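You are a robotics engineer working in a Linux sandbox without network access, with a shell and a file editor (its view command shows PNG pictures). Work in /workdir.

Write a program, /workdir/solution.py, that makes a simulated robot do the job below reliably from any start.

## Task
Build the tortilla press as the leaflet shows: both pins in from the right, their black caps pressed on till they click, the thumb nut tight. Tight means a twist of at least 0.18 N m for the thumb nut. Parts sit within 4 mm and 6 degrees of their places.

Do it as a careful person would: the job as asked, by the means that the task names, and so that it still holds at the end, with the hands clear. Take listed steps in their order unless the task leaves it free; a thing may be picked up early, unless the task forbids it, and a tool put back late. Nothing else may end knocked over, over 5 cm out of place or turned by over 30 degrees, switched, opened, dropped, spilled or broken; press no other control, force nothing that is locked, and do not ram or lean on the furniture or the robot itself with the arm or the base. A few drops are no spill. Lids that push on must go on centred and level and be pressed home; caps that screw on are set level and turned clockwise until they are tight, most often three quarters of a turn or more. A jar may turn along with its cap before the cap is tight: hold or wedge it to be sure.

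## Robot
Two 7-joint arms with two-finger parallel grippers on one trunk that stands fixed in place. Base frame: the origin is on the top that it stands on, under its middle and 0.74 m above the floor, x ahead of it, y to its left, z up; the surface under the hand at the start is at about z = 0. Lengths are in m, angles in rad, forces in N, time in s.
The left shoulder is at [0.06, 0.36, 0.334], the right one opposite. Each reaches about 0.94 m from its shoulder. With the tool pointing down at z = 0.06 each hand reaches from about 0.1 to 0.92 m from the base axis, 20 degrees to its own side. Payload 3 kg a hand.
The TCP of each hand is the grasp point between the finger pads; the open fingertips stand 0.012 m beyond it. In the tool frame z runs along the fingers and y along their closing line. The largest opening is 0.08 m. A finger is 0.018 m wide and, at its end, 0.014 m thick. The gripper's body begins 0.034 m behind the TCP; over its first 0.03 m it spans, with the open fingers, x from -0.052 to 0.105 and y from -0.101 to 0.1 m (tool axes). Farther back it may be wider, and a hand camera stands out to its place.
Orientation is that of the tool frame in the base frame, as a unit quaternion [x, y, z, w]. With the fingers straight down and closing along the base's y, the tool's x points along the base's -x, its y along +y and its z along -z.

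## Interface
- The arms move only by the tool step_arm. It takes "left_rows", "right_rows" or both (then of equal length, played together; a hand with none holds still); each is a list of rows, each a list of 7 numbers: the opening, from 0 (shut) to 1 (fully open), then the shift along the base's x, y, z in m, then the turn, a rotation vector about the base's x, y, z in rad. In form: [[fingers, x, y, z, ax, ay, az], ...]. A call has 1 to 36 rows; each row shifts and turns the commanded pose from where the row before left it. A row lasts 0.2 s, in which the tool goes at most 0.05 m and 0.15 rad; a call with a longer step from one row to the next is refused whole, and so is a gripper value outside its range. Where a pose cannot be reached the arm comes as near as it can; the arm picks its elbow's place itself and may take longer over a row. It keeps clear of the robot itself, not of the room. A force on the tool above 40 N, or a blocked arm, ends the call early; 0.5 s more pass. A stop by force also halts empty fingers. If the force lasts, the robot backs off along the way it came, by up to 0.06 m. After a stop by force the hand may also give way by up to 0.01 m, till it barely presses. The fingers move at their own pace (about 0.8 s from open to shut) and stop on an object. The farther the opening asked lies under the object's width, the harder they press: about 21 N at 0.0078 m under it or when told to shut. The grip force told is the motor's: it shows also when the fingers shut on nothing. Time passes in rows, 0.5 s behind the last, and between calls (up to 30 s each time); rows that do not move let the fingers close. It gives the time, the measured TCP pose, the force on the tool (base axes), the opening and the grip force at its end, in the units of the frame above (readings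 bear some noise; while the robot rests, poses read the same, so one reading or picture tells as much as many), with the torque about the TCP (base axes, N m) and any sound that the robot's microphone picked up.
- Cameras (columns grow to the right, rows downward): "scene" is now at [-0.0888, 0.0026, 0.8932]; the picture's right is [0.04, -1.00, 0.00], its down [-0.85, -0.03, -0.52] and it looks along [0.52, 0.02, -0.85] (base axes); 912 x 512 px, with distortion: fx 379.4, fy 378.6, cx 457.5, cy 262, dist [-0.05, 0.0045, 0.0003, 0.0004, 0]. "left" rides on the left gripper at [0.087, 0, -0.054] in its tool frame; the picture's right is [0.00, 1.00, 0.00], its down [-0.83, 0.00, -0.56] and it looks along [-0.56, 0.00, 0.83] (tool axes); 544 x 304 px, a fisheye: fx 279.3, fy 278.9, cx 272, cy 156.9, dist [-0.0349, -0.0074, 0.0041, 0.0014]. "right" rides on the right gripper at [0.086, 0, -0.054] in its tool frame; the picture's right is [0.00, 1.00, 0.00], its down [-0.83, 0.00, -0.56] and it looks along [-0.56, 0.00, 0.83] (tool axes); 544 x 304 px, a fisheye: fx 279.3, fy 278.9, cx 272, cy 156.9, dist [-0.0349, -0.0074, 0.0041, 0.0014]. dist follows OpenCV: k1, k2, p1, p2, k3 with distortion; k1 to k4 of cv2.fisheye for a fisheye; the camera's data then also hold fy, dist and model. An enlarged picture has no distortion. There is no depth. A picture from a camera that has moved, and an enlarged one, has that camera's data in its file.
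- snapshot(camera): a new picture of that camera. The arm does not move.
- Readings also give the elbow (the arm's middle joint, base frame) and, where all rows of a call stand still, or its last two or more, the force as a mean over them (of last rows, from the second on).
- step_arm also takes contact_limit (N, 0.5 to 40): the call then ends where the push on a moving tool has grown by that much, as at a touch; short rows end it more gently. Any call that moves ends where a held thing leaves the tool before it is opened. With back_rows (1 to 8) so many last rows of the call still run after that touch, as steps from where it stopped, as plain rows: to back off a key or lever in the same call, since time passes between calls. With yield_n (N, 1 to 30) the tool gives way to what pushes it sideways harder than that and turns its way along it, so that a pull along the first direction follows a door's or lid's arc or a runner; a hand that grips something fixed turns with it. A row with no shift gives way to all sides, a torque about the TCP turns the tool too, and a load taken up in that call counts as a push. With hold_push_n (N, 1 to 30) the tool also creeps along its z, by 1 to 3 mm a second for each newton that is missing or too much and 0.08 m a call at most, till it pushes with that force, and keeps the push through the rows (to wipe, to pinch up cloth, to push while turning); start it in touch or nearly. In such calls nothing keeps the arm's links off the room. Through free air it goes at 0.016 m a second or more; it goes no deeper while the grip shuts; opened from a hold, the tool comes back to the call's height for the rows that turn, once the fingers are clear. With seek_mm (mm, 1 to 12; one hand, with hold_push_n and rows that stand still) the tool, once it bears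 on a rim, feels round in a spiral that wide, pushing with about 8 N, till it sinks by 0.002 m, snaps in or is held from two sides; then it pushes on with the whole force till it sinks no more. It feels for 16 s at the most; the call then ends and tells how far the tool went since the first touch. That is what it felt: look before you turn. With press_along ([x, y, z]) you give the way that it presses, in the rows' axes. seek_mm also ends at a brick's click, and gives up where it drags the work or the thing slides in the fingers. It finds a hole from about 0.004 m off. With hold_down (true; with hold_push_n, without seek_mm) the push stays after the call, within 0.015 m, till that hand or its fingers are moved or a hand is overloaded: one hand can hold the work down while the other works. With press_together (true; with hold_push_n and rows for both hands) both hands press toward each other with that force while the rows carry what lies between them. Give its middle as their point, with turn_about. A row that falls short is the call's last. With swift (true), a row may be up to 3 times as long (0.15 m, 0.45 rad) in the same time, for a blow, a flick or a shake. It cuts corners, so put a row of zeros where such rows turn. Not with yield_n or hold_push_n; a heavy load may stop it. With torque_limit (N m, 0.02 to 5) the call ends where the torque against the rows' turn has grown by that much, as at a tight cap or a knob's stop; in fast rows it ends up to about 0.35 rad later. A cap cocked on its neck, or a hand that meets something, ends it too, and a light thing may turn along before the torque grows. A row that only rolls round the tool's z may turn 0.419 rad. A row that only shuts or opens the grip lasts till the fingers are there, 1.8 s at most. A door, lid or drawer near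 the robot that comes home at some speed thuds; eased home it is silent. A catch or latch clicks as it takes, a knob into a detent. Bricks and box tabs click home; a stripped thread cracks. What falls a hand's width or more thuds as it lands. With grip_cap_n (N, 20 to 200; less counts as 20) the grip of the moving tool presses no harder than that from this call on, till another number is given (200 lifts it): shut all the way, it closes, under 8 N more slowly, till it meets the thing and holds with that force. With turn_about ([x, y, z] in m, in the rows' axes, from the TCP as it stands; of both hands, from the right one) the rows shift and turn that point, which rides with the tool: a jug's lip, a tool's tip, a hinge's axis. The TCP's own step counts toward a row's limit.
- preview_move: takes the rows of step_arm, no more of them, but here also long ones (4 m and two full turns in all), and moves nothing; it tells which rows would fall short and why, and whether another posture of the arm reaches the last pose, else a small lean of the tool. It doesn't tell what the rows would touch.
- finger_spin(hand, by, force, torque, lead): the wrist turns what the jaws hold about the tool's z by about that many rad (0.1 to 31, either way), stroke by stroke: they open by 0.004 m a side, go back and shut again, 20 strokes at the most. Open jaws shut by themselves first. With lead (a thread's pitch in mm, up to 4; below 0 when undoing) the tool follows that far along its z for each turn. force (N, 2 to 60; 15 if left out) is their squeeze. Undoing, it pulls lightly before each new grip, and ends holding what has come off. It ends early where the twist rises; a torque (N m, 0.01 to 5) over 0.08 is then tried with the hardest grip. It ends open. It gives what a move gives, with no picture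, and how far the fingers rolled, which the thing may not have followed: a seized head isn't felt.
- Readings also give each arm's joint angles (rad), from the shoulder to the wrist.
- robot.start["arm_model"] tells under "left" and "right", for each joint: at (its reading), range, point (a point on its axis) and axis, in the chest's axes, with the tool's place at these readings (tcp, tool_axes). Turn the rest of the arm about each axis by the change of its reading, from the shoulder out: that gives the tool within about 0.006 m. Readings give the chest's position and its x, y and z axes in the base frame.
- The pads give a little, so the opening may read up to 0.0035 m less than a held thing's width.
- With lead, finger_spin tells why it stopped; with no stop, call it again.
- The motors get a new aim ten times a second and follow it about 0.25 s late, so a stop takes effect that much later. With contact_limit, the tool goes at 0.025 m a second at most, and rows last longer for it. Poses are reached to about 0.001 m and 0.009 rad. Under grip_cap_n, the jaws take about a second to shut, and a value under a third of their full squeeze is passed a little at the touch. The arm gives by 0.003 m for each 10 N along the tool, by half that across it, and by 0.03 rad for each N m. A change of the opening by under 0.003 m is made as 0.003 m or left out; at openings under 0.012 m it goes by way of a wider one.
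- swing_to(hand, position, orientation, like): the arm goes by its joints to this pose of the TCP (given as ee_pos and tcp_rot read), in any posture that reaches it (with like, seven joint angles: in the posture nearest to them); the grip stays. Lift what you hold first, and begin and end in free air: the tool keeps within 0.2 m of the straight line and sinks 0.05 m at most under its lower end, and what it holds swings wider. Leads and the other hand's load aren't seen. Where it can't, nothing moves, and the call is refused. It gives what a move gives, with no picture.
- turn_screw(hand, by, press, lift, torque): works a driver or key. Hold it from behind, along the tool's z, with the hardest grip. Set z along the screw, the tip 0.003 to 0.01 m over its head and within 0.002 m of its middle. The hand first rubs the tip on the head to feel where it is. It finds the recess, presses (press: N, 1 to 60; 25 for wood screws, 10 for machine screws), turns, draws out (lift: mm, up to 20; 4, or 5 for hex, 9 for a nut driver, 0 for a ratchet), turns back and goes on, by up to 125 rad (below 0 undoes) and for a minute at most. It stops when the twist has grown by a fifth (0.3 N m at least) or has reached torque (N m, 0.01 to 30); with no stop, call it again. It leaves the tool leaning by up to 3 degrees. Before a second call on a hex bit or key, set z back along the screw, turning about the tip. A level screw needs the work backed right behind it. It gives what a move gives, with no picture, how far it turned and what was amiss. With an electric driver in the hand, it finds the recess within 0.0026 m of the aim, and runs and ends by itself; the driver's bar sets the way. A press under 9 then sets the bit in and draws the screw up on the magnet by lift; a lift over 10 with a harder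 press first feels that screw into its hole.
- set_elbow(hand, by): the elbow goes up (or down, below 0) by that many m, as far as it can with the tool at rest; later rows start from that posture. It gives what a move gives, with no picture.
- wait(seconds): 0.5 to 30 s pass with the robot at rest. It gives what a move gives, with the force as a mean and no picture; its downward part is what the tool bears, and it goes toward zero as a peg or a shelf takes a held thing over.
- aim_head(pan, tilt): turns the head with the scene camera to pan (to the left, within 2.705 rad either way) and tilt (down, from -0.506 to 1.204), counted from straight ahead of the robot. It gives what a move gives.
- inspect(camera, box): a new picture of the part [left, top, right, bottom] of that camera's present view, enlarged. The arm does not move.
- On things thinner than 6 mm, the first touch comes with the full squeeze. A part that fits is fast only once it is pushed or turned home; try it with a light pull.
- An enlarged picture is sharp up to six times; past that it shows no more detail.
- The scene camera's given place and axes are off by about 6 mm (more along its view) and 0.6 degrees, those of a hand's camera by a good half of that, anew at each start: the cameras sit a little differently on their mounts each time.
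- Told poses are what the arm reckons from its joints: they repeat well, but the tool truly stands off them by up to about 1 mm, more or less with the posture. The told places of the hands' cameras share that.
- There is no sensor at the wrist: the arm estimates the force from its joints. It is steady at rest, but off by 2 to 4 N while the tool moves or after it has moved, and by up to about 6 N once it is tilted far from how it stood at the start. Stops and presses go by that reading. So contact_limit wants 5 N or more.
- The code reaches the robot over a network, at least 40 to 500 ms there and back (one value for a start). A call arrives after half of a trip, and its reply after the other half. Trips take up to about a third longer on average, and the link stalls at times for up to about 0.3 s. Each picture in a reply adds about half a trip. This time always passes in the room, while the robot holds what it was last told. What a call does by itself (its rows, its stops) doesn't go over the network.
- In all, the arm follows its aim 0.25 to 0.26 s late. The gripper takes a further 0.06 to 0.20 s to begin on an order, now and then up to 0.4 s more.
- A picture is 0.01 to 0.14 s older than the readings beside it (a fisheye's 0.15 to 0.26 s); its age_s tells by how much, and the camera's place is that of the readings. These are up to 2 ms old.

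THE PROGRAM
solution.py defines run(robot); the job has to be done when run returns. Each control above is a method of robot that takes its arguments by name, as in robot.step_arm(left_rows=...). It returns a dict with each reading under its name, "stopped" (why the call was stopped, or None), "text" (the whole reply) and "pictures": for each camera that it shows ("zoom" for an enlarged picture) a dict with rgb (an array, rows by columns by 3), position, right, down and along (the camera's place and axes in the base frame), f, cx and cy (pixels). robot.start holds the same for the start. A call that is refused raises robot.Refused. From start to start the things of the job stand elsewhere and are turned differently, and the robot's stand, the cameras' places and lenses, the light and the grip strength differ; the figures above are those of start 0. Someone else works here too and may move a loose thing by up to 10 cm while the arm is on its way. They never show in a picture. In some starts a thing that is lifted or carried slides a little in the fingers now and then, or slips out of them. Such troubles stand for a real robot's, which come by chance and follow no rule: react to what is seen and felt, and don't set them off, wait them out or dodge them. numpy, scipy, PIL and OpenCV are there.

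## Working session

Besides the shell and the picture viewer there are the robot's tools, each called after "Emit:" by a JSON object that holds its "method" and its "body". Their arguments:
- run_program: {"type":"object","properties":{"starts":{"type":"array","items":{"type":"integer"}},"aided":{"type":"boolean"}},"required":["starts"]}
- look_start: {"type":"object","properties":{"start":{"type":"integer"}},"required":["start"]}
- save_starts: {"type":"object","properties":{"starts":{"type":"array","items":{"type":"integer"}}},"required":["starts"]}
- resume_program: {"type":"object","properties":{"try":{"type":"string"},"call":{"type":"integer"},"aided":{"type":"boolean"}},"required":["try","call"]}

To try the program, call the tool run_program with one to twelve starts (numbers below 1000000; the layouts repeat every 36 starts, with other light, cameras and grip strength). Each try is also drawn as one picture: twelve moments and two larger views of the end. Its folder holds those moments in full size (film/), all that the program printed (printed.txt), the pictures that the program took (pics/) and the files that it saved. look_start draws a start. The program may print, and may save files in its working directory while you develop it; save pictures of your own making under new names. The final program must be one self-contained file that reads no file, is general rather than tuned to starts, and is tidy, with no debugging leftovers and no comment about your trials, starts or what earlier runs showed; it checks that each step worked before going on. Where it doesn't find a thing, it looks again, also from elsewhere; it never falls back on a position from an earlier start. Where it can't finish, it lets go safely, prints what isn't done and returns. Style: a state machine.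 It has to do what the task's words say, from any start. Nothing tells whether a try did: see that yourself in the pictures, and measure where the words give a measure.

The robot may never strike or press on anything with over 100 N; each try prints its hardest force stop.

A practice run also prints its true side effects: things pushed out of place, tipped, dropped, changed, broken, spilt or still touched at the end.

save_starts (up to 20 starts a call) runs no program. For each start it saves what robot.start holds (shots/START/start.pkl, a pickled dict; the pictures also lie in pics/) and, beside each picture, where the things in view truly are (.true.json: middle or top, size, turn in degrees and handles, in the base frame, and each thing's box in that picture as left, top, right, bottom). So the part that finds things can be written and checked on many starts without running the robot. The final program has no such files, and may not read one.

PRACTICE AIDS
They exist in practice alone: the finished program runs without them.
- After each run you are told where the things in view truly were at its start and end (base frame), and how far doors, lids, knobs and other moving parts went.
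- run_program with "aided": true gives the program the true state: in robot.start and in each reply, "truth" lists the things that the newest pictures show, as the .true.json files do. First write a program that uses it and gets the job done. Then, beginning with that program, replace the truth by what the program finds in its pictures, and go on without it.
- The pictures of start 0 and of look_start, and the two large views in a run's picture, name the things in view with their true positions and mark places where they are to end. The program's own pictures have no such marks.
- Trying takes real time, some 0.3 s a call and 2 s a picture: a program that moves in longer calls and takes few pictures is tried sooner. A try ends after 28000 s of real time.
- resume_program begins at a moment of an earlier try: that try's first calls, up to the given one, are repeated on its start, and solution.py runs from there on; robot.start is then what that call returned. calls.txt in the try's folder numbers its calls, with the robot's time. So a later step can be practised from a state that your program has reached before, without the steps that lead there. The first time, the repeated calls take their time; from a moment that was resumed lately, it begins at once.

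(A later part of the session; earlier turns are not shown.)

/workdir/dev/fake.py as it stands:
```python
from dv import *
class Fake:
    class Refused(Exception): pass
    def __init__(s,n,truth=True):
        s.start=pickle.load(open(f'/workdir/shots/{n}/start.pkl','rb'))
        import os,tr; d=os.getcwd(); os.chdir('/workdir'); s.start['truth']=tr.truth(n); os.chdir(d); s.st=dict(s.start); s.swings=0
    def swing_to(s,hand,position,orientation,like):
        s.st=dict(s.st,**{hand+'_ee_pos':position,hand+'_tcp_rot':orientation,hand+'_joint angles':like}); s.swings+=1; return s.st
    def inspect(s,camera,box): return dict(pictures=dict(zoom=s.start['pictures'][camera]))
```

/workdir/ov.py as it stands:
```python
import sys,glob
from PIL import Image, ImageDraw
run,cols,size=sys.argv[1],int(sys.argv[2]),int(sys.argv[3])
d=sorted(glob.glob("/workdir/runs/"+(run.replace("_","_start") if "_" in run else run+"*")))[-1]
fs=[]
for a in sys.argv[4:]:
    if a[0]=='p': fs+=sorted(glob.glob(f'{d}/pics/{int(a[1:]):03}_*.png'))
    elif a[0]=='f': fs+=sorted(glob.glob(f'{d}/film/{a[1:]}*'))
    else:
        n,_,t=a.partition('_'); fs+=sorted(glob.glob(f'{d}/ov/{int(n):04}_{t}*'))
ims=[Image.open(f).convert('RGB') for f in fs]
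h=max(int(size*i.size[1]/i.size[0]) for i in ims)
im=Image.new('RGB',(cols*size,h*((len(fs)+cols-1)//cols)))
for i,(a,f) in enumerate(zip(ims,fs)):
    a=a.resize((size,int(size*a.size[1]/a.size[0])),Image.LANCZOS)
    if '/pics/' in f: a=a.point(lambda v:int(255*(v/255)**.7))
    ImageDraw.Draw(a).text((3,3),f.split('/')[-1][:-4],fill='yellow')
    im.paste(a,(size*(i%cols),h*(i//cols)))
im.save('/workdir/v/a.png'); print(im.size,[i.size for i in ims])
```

```bash
cd /workdir && cat src/50_arm.py; python3 ov.py 035_30 2 640 p322 p334 f10 f11
```

```text
# ---------------------------------------------------------------- the arm's own geometry

def hand_shape():
    shape = Shape(3.2).box((-20, 20), (-101, 101), (-46, -34)).box((-25, 25), (-103, 103), (-68, -46))
    shape.box((-32, 32), (-101, 101), (-108, -68)).box((-53, -30), (-17, 17), (-82, -44))
    shape.box((-37, 37), (-90, 90), (-147, -108)).box((-7, 7), (-104, 104), (-127, -108))
    shape.include(Shape(2).box((-13, 13), (-13, 13), (-13, 13)), (93, 0, -65), turn(-34 * DEG * Y))
    shape.include(Shape(3).box((-32, 32), (-5, 5), (-5, 5)), (56, 0, -84), turn(-22 * DEG * Y))
    return shape.lathe([(46, -175), (46, -108)])


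def finger_shape():
    shape = Shape(1.3).box((-9, 9), (0, 15), (3, 12)).box((-9, 9), (0, 18), (-5, 3))
    return shape.box((-10, 10), (4, 22), (-15, -5)).box((-10.5, 10.5), (8, 26), (-34, -15))


HAND, FINGER = hand_shape(), finger_shape()


def finger_poses(width):
    return [frame(Y * width / 2), frame(-Y * width / 2) @ spin(Z, np.pi)]


def hand_solids(width):
    return Solids.join([HAND.solids] + [FINGER.solids.moved(p) for p in finger_poses(width)])


def rotations(axis, angles):
    """Rotation matrices about one axis for many angles."""
    k = np.array([[0, -axis[2], axis[1]], [axis[2], 0, -axis[0]], [-axis[1], axis[0], 0]])
    return np.eye(3) + np.sin(angles)[:, None, None] * k + (1 - np.cos(angles))[:, None, None] * (k @ k)


class Kinematics:
    """Forward and inverse kinematics of one arm for many postures at once, and its links as balls."""

    def __init__(self, model, chest):
        self.at = np.array(model['at'])
        self.low, self.high = np.array(model['range']).T
        self.middle = (self.low + self.high) / 2
        self.points = apply(chest, model['point'])
        self.axes = unit(np.array(model['axis'])) @ chest[:3, :3].T
        axes = Rotation.from_matrix(np.array(model['tool_axes']).T).as_matrix()
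        self.tool = chest @ frame(model['tcp'], axes)
        shoulder, upper, elbow, wrist, roll = self.points[[1, 2, 3, 5, 6]]
        bend, inward = self.axes[3], self.axes[5] * -np.sign(self.axes[5, 1] * shoulder[1])
        forearm = self.axes[4] * np.sign(self.axes[4] @ (wrist - elbow))
        down = self.tool[:3, 2]
        knuckle = roll + down * ((wrist - roll) @ down)
        balls = [(1, shoulder + (upper - shoulder) * f, 0.062) for f in (0.35, 0.55, 0.75)]
        balls += [(2, elbow + bend * s, 0.057) for s in (-0.06, 0, 0.06)]
        balls += [(3, wrist - forearm * d, 0.06) for d in (0.33, 0.28, 0.22)]
        balls += [(4, wrist - forearm * d + inward * s, r) for d, s, r in (
            (0.18, 0.045, 0.052), (0.13, 0.075, 0.038), (0.08, 0.085, 0.038), (0, 0.075, 0.057), (0, 0.04, 0.057))]
        balls += [(5, wrist, 0.055), (5, (wrist + knuckle) / 2, 0.055), (5, knuckle + down * 0.005, 0.057),
                  (5, knuckle - down * 0.035, 0.055)]
        self.links, self.centres, self.radii = (np.array(column) for column in zip(*balls))
        foot = Shape(50).lathe([(78, 0), (78, 30), (66, 30), (66, 400)])
        foot.box((-155, 20), (-96, 96), (0, 30)).box((-155, 0), (-70, 70), (0, 130))
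        guard = Shape(50).lathe([(106, 0), (106, 55), (97, 55), (97, 175), (76, 175), (76, 400)])
        guard.box((-185, 45), (-122, 122), (0, 55)).box((-185, 0), (-97, 97), (0, 160))
        self.column, self.keep_out = (shape.solids.moved(frame(shoulder * (1, 1, 0))) for shape in (foot, guard))

    def chain(self, postures):
        """For each posture, how each link has moved from where the model describes it."""
        postures = np.atleast_2d(postures)
        moves = np.zeros((len(postures), 7, 4, 4))
        moves[..., 3, 3] = 1
        for j in range(7):
            rotation = rotations(self.axes[j], postures[:, j] - self.at[j])
            moves[:, j, :3, :3], moves[:, j, :3, 3] = rotation, self.points[j] - rotation @ self.points[j]
            if j:
                moves[:, j] = moves[:, j - 1] @ moves[:, j]
        return moves

    def poses(self, postures):
        return self.chain(postures)[:, 6] @ self.tool

    def balls(self, postures):
        moves = self.chain(postures)[:, self.links]
        return np.einsum('nbij,bj->nbi', moves[..., :3, :3], self.centres) + moves[..., :3, 3]

    def may_reach(self, goals):
        """Which goals aren't plainly too far away."""
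        return np.linalg.norm(goals[:, :3, 3] - 0.207 * goals[:, :3, 2] - self.points[1], axis=1) < 0.8

    def solve(self, goals, seeds, rounds=30, slack=0.08):
        """Postures near the seeds that reach the goals, and which of them do."""
        postures = np.array(np.atleast_2d(seeds), float)
        goals = np.broadcast_to(goals, (len(postures), 4, 4))
        weights = np.array([1, 1, 1, 0.3, 0.3, 0.3])
        for count in range(rounds + 1):
            moves = self.chain(postures)
            poses = moves[:, 6] @ self.tool
            twist = Rotation.from_matrix(goals[:, :3, :3] @ poses[:, :3, :3].transpose(0, 2, 1)).as_rotvec()
            error = np.c_[goals[:, :3, 3] - poses[:, :3, 3], twist] * weights
            reached = np.linalg.norm(error, axis=1) < 0.3 * MM
            if reached.all() or count == rounds:
                return postures, reached
            axes = np.einsum('njab,jb->nja', moves[..., :3, :3], self.axes)
            points = np.einsum('njab,jb->nja', moves[..., :3, :3], self.points) + moves[..., :3, 3]
            columns = np.concatenate([cross(axes, poses[:, None, :3, 3] - points), axes], 2) * weights
            pinned = (postures <= self.low + slack) | (postures >= self.high - slack)
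            for _ in range(2 if pinned.any() else 1):
                gram = columns.transpose(0, 2, 1) @ columns + 2e-4 * np.eye(6)
                change = (columns @ np.linalg.solve(gram, error[..., None]))[..., 0]
                columns = columns * ~(pinned & (change * (postures - self.middle) > 0))[..., None]
            change *= np.minimum(1, 0.5 / np.maximum(np.abs(change).max(1, keepdims=True), 1e-9))
            postures = np.clip(postures + change, self.low + slack, self.high - slack)
(1280, 1280) [(544, 544), (544, 544), (640, 400), (640, 400)]
```

```bash
cd /workdir && grep -n "^==\|find \|PRINT\|plan " runs/035_start22/log.txt | awk -F'real' '{print $1}' | cut -c1-190 | sed -n 1,400p | grep -v "approach\|grasp\|carry\|line_up\|insert\|tick_off\|verify" | head -150
```

```text
1:== #0 survey_table [left tall post] 
4:   find 3s leaflet 0.70 [298  22   0]  
11:   find 33s pin board 0.88 [489 284   0] | post board 0.79 [ 483 -234    0]  
12:   find 114s long pin 0.73 [620 288  23] | short pin 0.77 [564 256  23] | tall post 1.16 [ 565 -207   67] | tall post 1.13 [ 567 -147   67] | plate 0.90 [ 422 -231   16] | lever 0.88 [500
13:   find 18s  MISSING ['short post', 'dowel', 'dowel'] leads dowel 0.63 [293 290  18] dowel 0.45 [369 239  22] dowel 0.41 [370 189  25]
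16:   find 0s dowel 0.69 [295 288  19]  
19:   find 0s  MISSING ['dowel'] leads dowel 0.35 [368 240  24] dowel 0.35 [369 239  22] dowel 0.33 [369 189  24]
20:   find 0s  MISSING ['dowel'] leads dowel 0.35 [368 240  24] dowel 0.35 [369 239  22] dowel 0.33 [369 189  24]
21:   find 0s  MISSING ['dowel'] leads dowel 0.35 [368 240  24] dowel 0.35 [369 239  22] dowel 0.33 [369 189  24]
24:   find 1s  MISSING ['short post', 'dowel'] leads dowel 0.41 [121 535   5] dowel 0.41 [135 386   5] dowel 0.40 [142 365   6]
27:   find 0s  MISSING ['dowel'] leads dowel 0.37 [370 239  23] dowel 0.35 [370 188  24] dowel 0.35 [370 189  24]
28:   find 0s  MISSING ['dowel'] leads dowel 0.37 [370 239  23] dowel 0.35 [370 188  24] dowel 0.35 [370 189  24]
29:   find 0s  MISSING ['dowel'] leads dowel 0.37 [370 239  23] dowel 0.35 [370 188  24] dowel 0.35 [370 189  24]
33:   find 1s  MISSING ['short post', 'dowel'] leads dowel 0.39 [ 140 -386   11] dowel 0.39 [ 313 -484    5] dowel 0.29 [ 136 -364    6]
35:   find 0s  MISSING ['dowel'] leads dowel 0.22 [369 239  24] dowel 0.22 [369 189  24]
36:   find 0s  MISSING ['dowel'] leads dowel 0.22 [369 239  24] dowel 0.22 [369 189  24]
37:   find 0s  MISSING ['dowel'] leads dowel 0.22 [369 239  24] dowel 0.22 [369 189  24]
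41:   find 1s  MISSING ['short post', 'dowel'] leads dowel 0.39 [ 650 -310    5] dowel 0.36 [ 644 -490    2] dowel 0.35 [ 625 -373   18]
45:   find 1s  MISSING ['dowel'] leads dowel 0.41 [136 385   5] dowel 0.39 [142 357   5] dowel 0.31 [138 380   5]
46:   find 0s  MISSING ['dowel'] leads dowel 0.41 [136 385   5] dowel 0.22 [369 239  24] dowel 0.22 [369 189  24]
47:   find 1s  MISSING ['dowel'] leads dowel 0.39 [135 386   4] dowel 0.39 [142 357   5] dowel 0.31 [138 380   5]
50:   find 2s  MISSING ['short post', 'dowel'] leads dowel 0.42 [744 125   2] dowel 0.39 [739 121  13] dowel 0.30 [746 115   5]
53:   find 1s  MISSING ['dowel'] leads dowel 0.41 [757 142   6] dowel 0.37 [757 156   6] dowel 0.36 [742 108  12]
54:   find 0s  MISSING ['dowel'] leads dowel 0.23 [748  94  11] dowel 0.23 [744 125   2] dowel 0.22 [369 239  24]
55:   find 1s  MISSING ['dowel'] leads dowel 0.41 [757 142   7] dowel 0.37 [757 156   6] dowel 0.36 [742 108  12]
58:   find 1s  MISSING ['short post', 'dowel'] leads dowel 0.30 [660 393   4] short post 0.30 [788 351  38] dowel 0.30 [659 360   3]
64:   find 2s  MISSING ['short post', 'dowel'] leads dowel 0.35 [ 423 -489    3] dowel 0.35 [ 392 -364   10] dowel 0.32 [ 367 -363    7]
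69:   find 1s  MISSING ['short post', 'dowel'] leads dowel 0.47 [376 428  25] dowel 0.46 [386 428  24] dowel 0.43 [374 431  23]
73:   find 2s  MISSING ['dowel'] leads dowel 0.36 [380 429  10] dowel 0.33 [366 430   4] dowel 0.31 [393 429  10]
74:   find 0s  MISSING ['dowel'] leads dowel 0.37 [357 431  10] dowel 0.30 [374 428  11] dowel 0.27 [387 429  10]
75:   find 1s  MISSING ['dowel'] leads dowel 0.36 [380 429  10] dowel 0.33 [366 430   4] dowel 0.31 [393 429  10]
79:   find 2s  MISSING ['short post', 'dowel'] leads dowel 0.44 [ 312 -173   16] dowel 0.40 [ 312 -159   18] dowel 0.39 [ 317 -165    5]
82:   find 1s  MISSING ['dowel'] leads dowel 0.43 [ 312 -172   15] dowel 0.42 [ 312 -173   15] dowel 0.40 [ 317 -151    3]
83:   find 1s  MISSING ['dowel'] leads dowel 0.42 [ 312 -173   15] dowel 0.24 [ 293 -142   42] dowel 0.22 [369 239  24]
84:   find 1s  MISSING ['dowel'] leads dowel 0.43 [ 313 -171   15] dowel 0.42 [ 312 -173   15] dowel 0.40 [ 317 -151    3]
87:   find 2s  MISSING ['short post', 'dowel'] leads dowel 0.41 [ 637 -107    9] dowel 0.40 [ 582 -114   36] dowel 0.39 [ 555 -124   50]
91:   find 1s  MISSING ['dowel'] leads dowel 0.38 [361 429  10] dowel 0.36 [358 431  11] dowel 0.36 [353 430   5]
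92:   find 1s  MISSING ['dowel'] leads dowel 0.38 [370 427  10] dowel 0.36 [358 431  11] dowel 0.35 [353 429  11]
93:   find 1s  MISSING ['dowel'] leads dowel 0.38 [361 429  10] dowel 0.36 [358 431  11] dowel 0.36 [353 430   5]
96:   find 2s  MISSING ['short post', 'dowel'] leads dowel 0.34 [660 218   5] dowel 0.33 [745 355   5] dowel 0.30 [660 353   5]
100:   find 1s  MISSING ['dowel'] leads dowel 0.38 [ 637 -106    9] dowel 0.36 [ 626 -104   17] dowel 0.36 [ 624 -105   11]
101:   find 1s  MISSING ['dowel'] leads dowel 0.38 [ 637 -106    9] dowel 0.35 [ 625 -105   23] dowel 0.33 [ 611 -114   68]
102:   find 1s  MISSING ['dowel'] leads dowel 0.38 [ 637 -106    9] dowel 0.36 [ 626 -104   17] dowel 0.36 [ 624 -105   11]
103:== #189 choose [left tall post] 
104:   plan tall post [ 567.3 -147.2   67. ] 1s right 0.4 g 0.0 (0, 1, 0, 0) pick 0.1/0 place 0.2/0  
133:== #211 choose [right tall post] 
134:   plan tall post [ 564.9 -207.1   67. ] 1s right 0.1 g 0.0 (0, 1, 0, 0) pick 0.1/0 place 0.0/0  
163:== #234 choose [left short post] 
164:   plan short post [ 634.2 -149.1   38. ] 1s right 0.2 g 0.0 (0, 1, 0, 0) pick 0.1/0 place 0.1/0  
193:== #257 choose [right short post] 
194:== #257 search [right short post] 
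196:   find 5s  MISSING ['short post'] leads short post 0.42 [512 -72  52] short post 0.40 [524 -78  38] short post 0.39 [565 -93  13]
199:   find 1s  MISSING ['short post'] leads short post 0.22 [ 567 -148   40] short post 0.22 [ 565 -208   40] short post 0.22 [ 562 -267   40]
203:   find 1s  MISSING ['short post'] leads short post 0.39 [533 -75  21] short post 0.38 [529 -94  32] short post 0.38 [537 -80  18]
204:   find 3s short post 0.70 [532 -79  27]  
205:== #282 choose [right short post] 
206:   plan short post [532.3 -79.5  27. ] 0s right 1.1 g 0.2 (0, 1, 330, 0) pick 0.6/18 place 0.4/30  
236:== #306 choose [plate] 
237:   plan plate [ 422.5 -231.2   16. ] 1s left 2.8 g 0.6 (0, 1, 0, 0) pick 0.6/0 place 1.7/0  
271:== #335 choose [long pin] 
272:   plan long pin [619.7 288.5  21.9] 1s left 0.3 g 0.0 (0, 1, 80, 0) pick 0.2/10 place 0.1/10  
298:== #355 push_pin [long pin] 
309:== #363 choose [cap of the long pin] 
310:   plan cap [ 662.9 -283.5    9. ] 21s right 4.8 g 0.9 (0, 1, 0, 0) pick 0.1/0 place 0.3/0  [430.  -35.   61.4]
311:   plan cap [ 619.2 -357.7   15. ] 11s right 4.8 g 0.9 (0, 1, 0, 0) pick 0.1/0 place 0.3/0  [430.  -35.   61.4]
326:== #377 lay_down [cap of the long pin] 
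333:== #382 choose [cap of the long pin] 
334:   plan cap [430.2 -34.7  61.4] 1s right 2.9 g 0.8 (0, 1, 70, 0) pick 1.8/70 place 0.3/20  
350:== #396 brace [cap of the long pin] 
386:== #420 choose [left dowel] 
387:   plan dowel [295.3 288.4  18. ] 5s right 2.5 g 0.7 (0, 1, 10, 0) pick 1.4/10 place 0.4/10  
422:== #446 choose [right dowel] 
423:== #446 search [right dowel] 
425:   find 2s  MISSING ['dowel'] leads dowel 0.60 [548 104  38] dowel 0.51 [537 103  56] dowel 0.51 [542 103  50]
428:   find 1s  MISSING ['dowel'] leads dowel 0.41 [547 113  63] dowel 0.40 [544 106  44] dowel 0.39 [559 110  51]
429:   find 1s  MISSING ['dowel'] leads dowel 0.57 [535 110  71] dowel 0.50 [541 110  69] dowel 0.50 [523 110  69]
430:   find 1s  MISSING ['dowel'] leads dowel 0.42 [547 113  65] dowel 0.40 [544 106  44] dowel 0.39 [559 110  51]
433:   find 1s  MISSING ['dowel'] leads dowel 0.54 [558 114  34] dowel 0.38 [556 108  36] dowel 0.36 [519 126   2]
434:   find 1s  MISSING ['dowel'] leads dowel 0.42 [557 114  35] dowel 0.42 [528 122  69] dowel 0.42 [538 124  62]
435:   find 1s  MISSING ['dowel'] leads dowel 0.54 [558 114  34] dowel 0.38 [556 108  36] dowel 0.36 [519 126   2]
438:   find 1s  MISSING ['dowel'] leads dowel 0.42 [120 533   6] dowel 0.41 [134 394   5] dowel 0.41 [135 389   5]
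441:   find 1s  MISSING ['dowel'] leads dowel 0.36 [498 111  28] dowel 0.35 [553 114  50] dowel 0.34 [520 126   3]
442:   find 1s  MISSING ['dowel'] leads dowel 0.47 [544 122  68] dowel 0.42 [554 113  37] dowel 0.41 [540 121  62]
443:   find 1s  MISSING ['dowel'] leads dowel 0.36 [498 111  28] dowel 0.35 [553 114  50] dowel 0.34 [520 126   3]
447:   find 1s  MISSING ['dowel'] leads dowel 0.40 [ 331 -360   11] dowel 0.39 [ 318 -370   11] dowel 0.28 [ 140 -361    5]
449:   find 0s  MISSING ['dowel'] leads dowel 0.22 [369 239  24] dowel 0.22 [369 189  24]
450:   find 0s  MISSING ['dowel'] leads dowel 0.22 [369 239  24] dowel 0.22 [369 189  24]
451:   find 0s  MISSING ['dowel'] leads dowel 0.22 [369 239  24] dowel 0.22 [369 189  24]
454:   find 1s  MISSING ['dowel'] leads dowel 0.44 [ 422 -490    4] dowel 0.43 [ 505 -490    4] dowel 0.42 [ 421 -366    6]
459:   find 1s  MISSING ['dowel'] leads dowel 0.39 [ 418 -484    5] dowel 0.39 [ 447 -483    6] dowel 0.37 [ 400 -483    6]
460:   find 0s  MISSING ['dowel'] leads dowel 0.41 [ 452 -478   11] dowel 0.40 [ 419 -477   11] dowel 0.40 [ 414 -478   10]
461:   find 1s  MISSING ['dowel'] leads dowel 0.39 [ 418 -484    5] dowel 0.39 [ 447 -483    6] dowel 0.37 [ 400 -483    6]
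465:   find 1s  MISSING ['dowel'] leads dowel 0.43 [496 428  12] dowel 0.42 [481 427  16] dowel 0.40 [530 427  12]
468:   find 1s  MISSING ['dowel'] leads dowel 0.32 [474 427   9] dowel 0.30 [497 428  12] dowel 0.30 [467 426  10]
469:   find 1s  MISSING ['dowel'] leads dowel 0.31 [511 428  10] dowel 0.30 [497 428  12] dowel 0.29 [492 428  10]
470:   find 1s  MISSING ['dowel'] leads dowel 0.32 [474 427   9] dowel 0.30 [497 428  12] dowel 0.30 [467 426  10]
474:   find 1s  MISSING ['dowel'] leads dowel 0.42 [611 -66  38] dowel 0.41 [602 -56  36] dowel 0.37 [600 -63  24]
478:   find 0s  MISSING ['dowel'] leads dowel 0.37 [ 479 -485    5] dowel 0.36 [ 482 -463   12] dowel 0.22 [369 239  24]
479:   find 0s  MISSING ['dowel'] leads dowel 0.40 [ 471 -477   11] dowel 0.40 [ 480 -471   17] dowel 0.26 [ 480 -470   17]
480:   find 1s  MISSING ['dowel'] leads dowel 0.37 [ 479 -485    5] dowel 0.36 [ 482 -463   12] dowel 0.22 [369 239  24]
483:   find 1s  MISSING ['dowel'] leads dowel 0.40 [ 650 -308    5] dowel 0.39 [ 650 -292    5] dowel 0.37 [ 654 -488    4]
486:   find 0s  MISSING ['dowel'] leads dowel 0.33 [596 -62  23] dowel 0.32 [604 -66  24] dowel 0.26 [607 -88   5]
487:   find 1s  MISSING ['dowel'] leads dowel 0.34 [ 581 -100   31] dowel 0.31 [595 -61  31] dowel 0.31 [609 -64  41]
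488:   find 0s  MISSING ['dowel'] leads dowel 0.33 [596 -62  23] dowel 0.32 [604 -66  24] dowel 0.26 [607 -88   5]
492:   find 1s  MISSING ['dowel'] leads dowel 0.39 [661 218   5] dowel 0.37 [585 140   9] dowel 0.37 [620 141  10]
496:   find 1s  MISSING ['dowel'] leads dowel 0.34 [ 412 -365   10] dowel 0.31 [ 432 -379    4] dowel 0.30 [ 422 -366    6]
497:   find 0s  MISSING ['dowel'] leads dowel 0.30 [ 417 -366    9] dowel 0.30 [ 388 -364   11] dowel 0.30 [ 422 -366    6]
498:   find 0s  MISSING ['dowel'] leads dowel 0.34 [ 412 -365   10] dowel 0.31 [ 432 -379    4] dowel 0.30 [ 422 -366    6]
501:   find 0s  MISSING ['dowel'] leads dowel 0.46 [363   4  44] dowel 0.44 [365 -12  50] dowel 0.43 [343  29   5]
505:   find 0s  MISSING ['dowel'] leads dowel 0.48 [369  22  56] dowel 0.32 [369  30  36] dowel 0.26 [359  34  50]
506:   find 0s  MISSING ['dowel'] leads dowel 0.30 [372  27  36] dowel 0.23 [350  -2  36] dowel 0.22 [369 239  24]
507:   find 1s  MISSING ['dowel'] leads dowel 0.48 [369  22  56] dowel 0.32 [369  30  36] dowel 0.26 [359  34  50]
510:   find 1s  MISSING ['dowel'] leads dowel 0.35 [735 409  25] dowel 0.33 [660 520   3] dowel 0.30 [660 358   5]
515:   find 1s  MISSING ['dowel'] leads dowel 0.43 [354  50  56] dowel 0.39 [347  53  10] dowel 0.39 [348  45   5]
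516:   find 0s  MISSING ['dowel'] leads dowel 0.29 [357  31  36] dowel 0.28 [345  54  43] dowel 0.25 [345  17  42]
517:   find 1s  MISSING ['dowel'] leads dowel 0.43 [354  50  56] dowel 0.39 [347  53  10] dowel 0.39 [348  45   5]
518:PRINT Trouble: the right dowel is not to be found
519:== #591 recover [right dowel] 
520:== #591 search [right dowel] 
522:   find 1s  MISSING ['dowel'] leads dowel 0.52 [537 103  58] dowel 0.50 [530 102  56] dowel 0.49 [529 103  63]
525:   find 1s  MISSING ['dowel'] leads dowel 0.41 [560 110  50] dowel 0.41 [553 109  59] dowel 0.40 [522 126   6]
526:   find 0s  MISSING ['dowel'] leads dowel 0.43 [543 109  70] dowel 0.42 [550 107  50] dowel 0.40 [559 109  50]
527:   find 1s  MISSING ['dowel'] leads dowel 0.41 [560 110  50] dowel 0.41 [553 109  59] dowel 0.40 [522 126   6]
530:   find 0s  MISSING ['dowel'] leads dowel 0.33 [538 114  51] dowel 0.32 [551 116  57] dowel 0.28 [502 116  11]
531:   find 0s  MISSING ['dowel'] leads dowel 0.46 [554 121  69] dowel 0.44 [534 123  69] dowel 0.42 [538 121  62]
532:   find 0s  MISSING ['dowel'] leads dowel 0.33 [538 114  51] dowel 0.32 [551 116  57] dowel 0.28 [502 116  11]
535:   find 1s  MISSING ['dowel'] leads dowel 0.41 [122 533   5] dowel 0.41 [132 398   5] dowel 0.40 [145 368   6]
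538:   find 1s  MISSING ['dowel'] leads dowel 0.56 [425 104  34] dowel 0.45 [430 104  51] dowel 0.45 [445 104  57]
539:   find 0s  MISSING ['dowel'] leads dowel 0.43 [428 103  51] dowel 0.41 [434 104  41] dowel 0.40 [436 103  50]
540:   find 1s  MISSING ['dowel'] leads dowel 0.56 [425 104  34] dowel 0.45 [430 104  51] dowel 0.45 [445 104  57]
544:   find 0s  MISSING ['dowel'] leads dowel 0.38 [ 318 -370   12] dowel 0.38 [ 274 -483    6] dowel 0.29 [ 307 -342    4]
548:   find 1s  MISSING ['dowel'] leads dowel 0.40 [412 110  42] dowel 0.38 [429 110  45] dowel 0.33 [406  97  45]
549:   find 0s  MISSING ['dowel'] leads dowel 0.42 [429 111  48] dowel 0.41 [429 111  48] dowel 0.38 [417 111  50]
550:   find 1s  MISSING ['dowel'] leads dowel 0.40 [412 110  42] dowel 0.38 [429 110  45] dowel 0.33 [406  97  45]
555:   find 1s  MISSING ['dowel'] leads dowel 0.43 [ 422 -489    4] dowel 0.42 [ 422 -366    6] dowel 0.41 [ 461 -489    4]
560:   find 0s  MISSING ['dowel'] leads dowel 0.41 [ 422 -484    5] dowel 0.39 [ 430 -484    5] dowel 0.39 [ 444 -484    5]
561:   find 0s  MISSING ['dowel'] leads dowel 0.41 [ 449 -478   11] dowel 0.40 [ 414 -478   10] dowel 0.40 [ 393 -478   11]
562:   find 1s  MISSING ['dowel'] leads dowel 0.42 [ 422 -485    4] dowel 0.39 [ 430 -484    5] dowel 0.39 [ 444 -484    5]
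566:   find 0s  MISSING ['dowel'] leads dowel 0.41 [479 428  11] dowel 0.40 [373 240  23] dowel 0.38 [411 426  28]
570:   find 0s  MISSING ['dowel'] leads dowel 0.42 [ 398 -377   11] dowel 0.38 [ 411 -365   10] dowel 0.37 [ 422 -366    6]
571:   find 0s  MISSING ['dowel'] leads dowel 0.37 [ 411 -366   14] dowel 0.37 [ 422 -366    6] dowel 0.32 [ 394 -364   10]
572:   find 1s  MISSING ['dowel'] leads dowel 0.42 [ 398 -377   11] dowel 0.38 [ 411 -365   10] dowel 0.37 [ 422 -366    6]
575:   find 1s  MISSING ['dowel'] leads dowel 0.59 [599 -64  52] dowel 0.40 [608 -58  38] dowel 0.22 [369 239  24]
578:   find 1s  MISSING ['dowel'] leads dowel 0.49 [598 -64  50] dowel 0.38 [569 -68  56] dowel 0.38 [595 -76  55]
579:   find 1s  MISSING ['dowel'] leads dowel 0.49 [598 -64  50] dowel 0.37 [583 -80  49] dowel 0.34 [576 -82  43]
580:   find 1s  MISSING ['dowel'] leads dowel 0.49 [598 -64  50] dowel 0.38 [569 -68  56] dowel 0.38 [595 -76  55]
584:   find 0s  MISSING ['dowel'] leads dowel 0.39 [ 650 -310    5] dowel 0.38 [ 633 -489    3] dowel 0.38 [ 636 -487    5]
588:   find 0s  MISSING ['dowel'] leads dowel 0.28 [488 427   9] dowel 0.27 [467 429  10] dowel 0.26 [491 431  17]
589:   find 0s  MISSING ['dowel'] leads dowel 0.26 [492 432  26] dowel 0.26 [463 430  11] dowel 0.26 [491 429   9]
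590:   find 0s  MISSING ['dowel'] leads dowel 0.28 [488 427   9] dowel 0.27 [467 429  10] dowel 0.26 [491 431  17]
```

```bash
cd /workdir && cat src/80_survey.py
```

```text
# ---------------------------------------------------------------- surveying the table

def blocks(*bounds):
    """Boxes from their bounds in mm."""
    shape = Shape(1000)
    for xs, ys, zs in bounds:
        shape.box(xs, ys, zs)
    return shape.solids


ENVELOPE = blocks(((-400, 1300), (-900, 900), (-50, 0)), ((-400, 1300), (548, 700), (0, 1500)),
                  ((-400, 1300), (-900, -510), (0, 300)), ((-130, 50), (-50, 50), (0, 1000)))
UNSEEN_PARTS = blocks(((280, 900), (-500, 540), (0, 125)))
UNSEEN_STAND = blocks(((80, 380), (-260, 310), (0, 270)))
OVERVIEWS = [((0.5, 0.17), 0, 0.29), ((0.46, 0.13), -90 * DEG, 0.29)]


def patch(centre, half, heights=(0, 0.04)):
    """The corners of a level box."""
    return np.array([(centre[0] + a * half[0], centre[1] + b * half[1], z)
                     for a in (-1, 1) for b in (-1, 1) for z in heights])


def scene_views(cell, low=TABLE[0], high=TABLE[1]):
    """Park the arms, and take enlarged pictures of the scene camera that cover that part of the table."""
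    cell.park()
    counts = np.ceil(np.subtract(high, low) / (0.24, 0.35))
    size = np.subtract(high, low) / counts
    return [cell.look(cell.head, np.eye(4), patch(low + size * (i + 0.5, j + 0.5), size / 2 + 0.015), cell.head_stance)
            for i in range(int(counts[0])) for j in range(int(counts[1]))]


def standpoint():
    return Estimate(shift=0.5 * MM, rotation=0.03 * DEG)


def region(spot, reach):
    """The corners of the part of the table that lies within reach of the spot."""
    return np.clip([spot[:2] - reach, spot[:2] + reach], *TABLE)


def survey(cell):
    """Find the press base, calibrate the cameras on it, and find what stays put; gives the views taken."""
    world = cell.world
    world.room, world.things = Solids.join([ENVELOPE, UNSEEN_PARTS, UNSEEN_STAND]), []
    views = scene_views(cell)
    base = sight_base(views, (0.3, -0.25), (0.72, 0.25))
    if not base:
        raise Trouble('the press base is not to be seen')
    calibrate(views, [base], [2, 2, 1.5, 1], [(views[0], base.pose)])
    take_white(views, base)
    world.things.append(base)
    unseen = [UNSEEN_STAND] * len(Search(world, views, (0.1, -0.25), (0.45, 0.25)).find([LEAFLET], FAINT))
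    world.room = Solids.join([ENVELOPE, UNSEEN_PARTS, *unseen])
    tiles, sightings = [], []
    for arm in cell.arms:
        for (x, y), heading, range_ in OVERVIEWS:
            spot = np.array([x, base.position[1] + y * arm.side, 0.13])
            if not arm.stand_to_see(spot, range_, heading * arm.side, 20 * DEG):
                continue
            stance = standpoint()
            view = arm.look(patch(base.position, (0.14, 0.1), [0.032]), stance)
            seen = sight_base([view], *region(base.position, 0.04))
            if seen:
                sightings.append((view, seen.pose))
            middles = [np.array([x, base.position[1] + y * arm.side, 0]) for x in (0.27, 0.46, 0.66) for y in (0.19, 0.39)]
            tiles += [arm.look(patch(middle, (0.115, 0.115)), stance) for middle in middles]
        arm.park()
    if len({id(view.mount) for view, _ in sightings}) < len(cell.arms):
        raise Trouble('a hand camera does not see the press base')
    views += [view for view, _ in sightings]
    calibrate(views, [base], [2, 2, 1.5, 1], sightings)
    take_white(views, base)
    views += tiles
    world.room = Solids.join([ENVELOPE, *unseen])
    for stand in world.all(LEAFLET):
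        world.things.remove(stand)
        fits = [Search(world, views).settle(LEAFLET, stand.pose @ placed(x, 0, 0)) for x in range(-15, 16, 5)]
        world.things.append(max(fits, key=lambda fitted: fitted.score))
    if Search(world, views).find([PIN_BOARD, POST_BOARD], FAINT):
        raise Trouble('the boards with the parts are not to be seen')
    calibrate(views, [thing for thing in world.things if thing.kind is not LEAFLET], [3, 2, 1.5, 1])
    return views


def blind_spot(world, views, low, high, visited):
    """The middle of the part of the table that the views show least well, away from the spots already visited."""
    xs, ys = (np.arange(a, b, 0.02) for a, b in zip(low, high))
    points = np.stack(np.meshgrid(xs, ys, [0.015]), -1).reshape(-1, 3)
    screen, sharpness = world.screen(), {}
    for _ in range(3):
        points[screen.distances(points).min(0) < 5 * MM, 2] += 0.025
    for view in views:
        shown = in_sight(view, points, screen) * np.minimum(view.f / np.linalg.norm(points - view.eye, axis=1) * MM, 3)
        sharpness[id(view.stance)] = np.maximum(sharpness.get(id(view.stance), 0), shown)
    lack = 0.6 ** sum(sharpness.values()) * (points[:, 2] < 0.08)
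    for stand in world.all(LEAFLET):
        lack *= stand.solids.distances(points * (1, 1, 0.3)).min(0) > 0.016
    lack *= np.hypot(points[:, 0] - 0.06, np.abs(points[:, 1]) - 0.36) > 0.12
    for spot in visited:
        lack[np.linalg.norm(points - spot, axis=1) < 0.09] *= 0.2
    nearness = np.exp(-((points[:, None] - points[None]) ** 2).sum(2) / 0.08 ** 2)
    return points[(nearness @ lack * (lack > 0)).argmax()]


def look_closely(cell, spot, half):
    """Two views of a patch of the table by a hand's camera, from different sides; failing that, the scene camera's."""
    arm, views = cell.arms_for(spot)[0], []
    arm.other.park()
    for _ in range(2):
        if any(arm.stand_to_see(spot, range_, earlier=views) for range_ in (0.16 + half, 0.15, 0.34)):
            views.append(arm.look(patch(spot, (half, half), spot[2] + np.array([-0.02, 0.02])), standpoint()))
    return views or scene_views(cell, spot[:2] - half, spot[:2] + half)


def find_near(world, kind, views, spot, reach, tips=()):
    """Look for such a thing near a spot, lying flat or else leaning; tells whether it was found."""
    return any(not Search(world, views, *region(spot, reach), leaning=leaning, tips=tips).find([kind], least)
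               for leaning, least in ((False, SURE), (True, SURE), (False, LIKELY)))


def hunt(cell, kinds, views, low=TABLE[0], high=TABLE[1], looks=20):
    """Search the views for these things. While some are missing, look closely at what might be one of them, or
    else at what the views show least well; gives the kinds that stay missing."""
    world, search, visited = cell.world, Search(cell.world, views, low, high), []
    missing = search.find(kinds)
    if 0 < len(missing) < len(kinds):
        missing = search.find(missing)
    leads = search.leads
    for look in range(looks):
        if not missing:
            break
        lead = max((lead for lead in leads if lead.kind in missing), key=lambda lead: lead.score, default=None)
        if lead and lead.score > (FAINT if look % 2 else PLAIN):
            close = look_closely(cell, lead.position, lead.kind.radius + 0.03)
            if find_near(world, lead.kind, close, lead.position, 0.03, [lead.pose]):
                missing.remove(lead.kind)
            leads = [other for other in leads if distance(other.pose, lead.pose) > 0.02]
        else:
            visited.append(blind_spot(world, views, low, high, visited))
            close = look_closely(cell, visited[-1], 0.11)
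            search = Search(world, close, *region(visited[-1], 0.11))
            missing = search.find(missing)
            leads = leads + search.leads
        views = views + close
    return missing


def seek(cell, thing):
    """Look afresh for a thing: where it was last known, round there, and all over the table."""
    world, kind, spot = cell.world, thing.kind, thing.position
    world.things.remove(thing)
    views = look_closely(cell, spot, kind.radius + 0.05)
    if resight(world, thing, views) and thing.score - world.distrust(thing) > LIKELY:
        world.things.append(thing)
    elif not find_near(world, kind, views, spot, 0.05):
        views += scene_views(cell)
        if hunt(cell, [kind], views, *region(spot, 0.15), looks=5) and not find_near(world, kind, views, spot, 0.14):
            hunt(cell, [kind], views)


def seek_press(cell):
    """Make sure that the press stands where it's believed to, and else find it again."""
    world, base = cell.world, cell.world.base
    cell.park()
    if register(world, [], witness(cell)) < PLAIN:
        bare = World()
        low, high = region(base.position, 0.12)
        if Search(bare, scene_views(cell, low - 0.1, high + 0.1), low, high).find([BASE], FAINT):
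            raise Trouble('the press is not to be seen')
        turns = [bare.base.pose, bare.base.pose @ HALF_TURNS[2]]
        base.move_to(max(turns, key=lambda pose: pose[:3, 0] @ base.pose[:3, 0]))
```

```bash
cd /workdir/dev && cat reg.py; cat data.py | head -60; ls ../runs/035_start22/fits | head -30; grep -n "find .* dowel 0\.[0-9]* \[" ../runs/035_start22/log.txt | grep -v MISSING | cut -c1-200
```

```text
"""offline regression of the search on stored survey views"""
import sys,glob; from harness import *
for r in sys.argv[1:]:
    d='/workdir/runs/'+r.replace('_','_start')
    w,views,low,high,kinds,n=load(sorted(glob.glob(d+'/fits/005*_find.pkl'))[0]); w.things=[t for t in w.things if not t.kind.holds]
    s=Search(w,views); t=time.time(); m=s.find(PARTS); print(r,[k.name for k in m],end=' '); m=m and s.find(m)
    print([k.name for k in m],[(l.kind.name,round(float(l.score),2)) for l in s.leads[-3:]],round(time.time()-t),'low',[(t.kind.name,round(float(t.score),2),*mm(t.position).round().astype(int).tolist()) for t in w.things if t.kind in(DOWEL,CAP)])
from dv import *
import os
def load(run):
    D=pickle.load(open(f'/workdir/runs/{run}/log.pkl','rb'))
    for l in D['log']: l['pic']['rgb']=cv2.imdecode(l['pic']['rgb'],1)
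    return D
def bright(im,g=0.7): return (255*(im/255.)**g).astype(np.uint8)
RUNS={0:'009',3:'009',12:'009',**{s:'010' for s in(1,6,9,18,21,24,26,27,30)}}
from fake import Fake
def views(s):
    """cell, {cam: [views]} of a survey run"""
    D=load(f'{RUNS[s]}_start{s}'); f=Fake(s,False); f.start=D['start']; cell=Cell(f); V=[]; st={}
    cams=dict(scene=cell.head,left=cell.left.camera,right=cell.right.camera)
    for l in D['log']:
        cell.readings=l['st']; key=(l['cam'],l['name'][-1] if l['cam']!='scene' else '')
        stance=st.setdefault(key,Estimate(None,None,0.5*MM,0.03*DEG) if l['cam']!='scene' else Estimate(None,None,1e-6,1e-6))
        v=View(l['pic'],cams[l['cam']],np.eye(4) if l['cam']=='scene' else getattr(cell,l['cam']).pose,stance); robot=Solids.join([a.solids for a in cell.arms])
        v.screen=robot.pick(robot.distances(v.eye[None])[:,0]>12*MM); v.name=l['name']; v.cam=l['cam']; V.append(v)
    return cell,V,D['start']['truth']
def at(x,y,z,yaw=0): return frame(np.array([x,y,z])*MM,turn(Z*yaw*DEG))
def show(e): return (e.position*1000).round(2),(turn_vector(e.pose[:3,:3])/DEG).round(2)
def calibrated(s):
    from meas import base
    cell,V,T=views(s); bx=530 if s in(0,18) else 480
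    d=dict(L=125,W=85,xs=102.3,ys=68,ws=17,xt=-98,yt=23.5,wt=17)
    b=Estimate(at(bx,24,0),base(d),(3*MM,3*MM,0.3*MM),(0.03*DEG,0.03*DEG,1*DEG))
    vs=[v for v in V if 'base' in v.name]+[v for v in V if v.cam=='scene'][4:8:3]
    mounts=[cell.left.camera.mount,cell.right.camera.mount,cell.head.mount]
    fit([Match(v,b) for v in vs],mounts,Solids(),np.array([20,14,10,7,5,3])*MM)
    stances=list({id(v.stance):v.stance for v in vs if v.cam!='scene'}.values())
    fit([Match(v,b) for v in vs],[b]+mounts+stances,Solids(),np.array([3,2,1.5,1,.7])*MM)
    b=Thing(BASE,b.pose); b.fitted=True; cell.world.things.append(b)
    P=apply(b.pose,np.array([[x,y,32] for x in range(-80,81,20) for y in range(-60,61,20)])*MM)
    for cam in(cell.head,cell.left.camera,cell.right.camera):
        cam.white[:]=np.median(np.concatenate([tones_at(v,P[m]) for v in vs if v.cam==cam.name for m in [in_sight(v,P+Z*MM,Solids())] if m.any()]),0)
    return cell,V,T,b
def ortho(v,T,xs,ys,z,px=0.5):
    a=np.arange(xs[1],xs[0],-px); b=np.arange(ys[1],ys[0],-px); P=np.stack([*np.meshgrid(a,b,indexing='ij'),np.full((len(a),len(b)),z)],-1)
    im=bright(cv2.remap(v.rgb,v.project(apply(T,P*MM)).astype('f'),None,cv2.INTER_CUBIC))
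    for k in range(-600,601,20):
        if xs[0]<k<xs[1]: i=int(round((xs[1]-k)/px)); im[i,::5]=(255,255,0); cv2.putText(im,str(k),(2,i),0,.35,(0,0,255))
        if ys[0]<k<ys[1]: i=int(round((ys[1]-k)/px)); im[::5,i]=(255,255,0); cv2.putText(im,str(k),(i,10),0,.35,(0,0,255))
    return im
def best(V,P,cam=None,n=1):
    c=[v for v in V if (cam is None or v.cam==cam) and 'leaf' not in v.name and v.contains(v.project(P),20).all()]
    return sorted(c,key=lambda v:unit(P.mean(0)-v.eye)[2])[:n]
def true_of(th,T):
    """nearest truth entry and the offset of the box centre in mm"""
    c=apply(th.pose,(th.kind.corners.min(0)+th.kind.corners.max(0))/2)
    L=[t for t in T if t['name'].endswith(th.kind.name)]
    if not L: return None,None
    t=min(L,key=lambda t:np.linalg.norm(c-t['centre'])); return t,(c-t['centre'])*1000
def report(w,T,quiet=True):
    out=[]
    for th in w.things:
        t,d=true_of(th,T); tilt=np.degrees(np.arccos(np.clip(th.pose[2,2],-1,1)))
        if t is None: bad=th.score<0.6
        else:
            dt=abs(tilt-t['tilt']); dt=min(dt,abs(180-tilt-t['tilt'])) if th.kind in(DOWEL,GRIP,NUT,BLOCK) else dt
            bad=np.linalg.norm(d)>3 or dt>6 or th.score<0.62
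0013_find.pkl
0053_find.pkl
0059_find.pkl
0065_find.pkl
0071_find.pkl
0077_find.pkl
0085_find.pkl
0088_find.pkl
0095_find.pkl
0103_find.pkl
0109_find.pkl
0115_find.pkl
0121_find.pkl
0131_find.pkl
0140_find.pkl
0147_find.pkl
0155_find.pkl
0161_find.pkl
0167_find.pkl
0175_find.pkl
0181_find.pkl
0189_find.pkl
0193_see.pkl
0195_see.pkl
0199_load.pkl
0202_load.pkl
0203_reg.pkl
0205_load.pkl
0206_reg.pkl
0211_conf.pkl
16:   find 0s dowel 0.69 [295 288  19]  
599:   find 1s dowel 0.61 [492 -56  34]  
734:   find 0s dowel 0.70 [234 334  18]  
```

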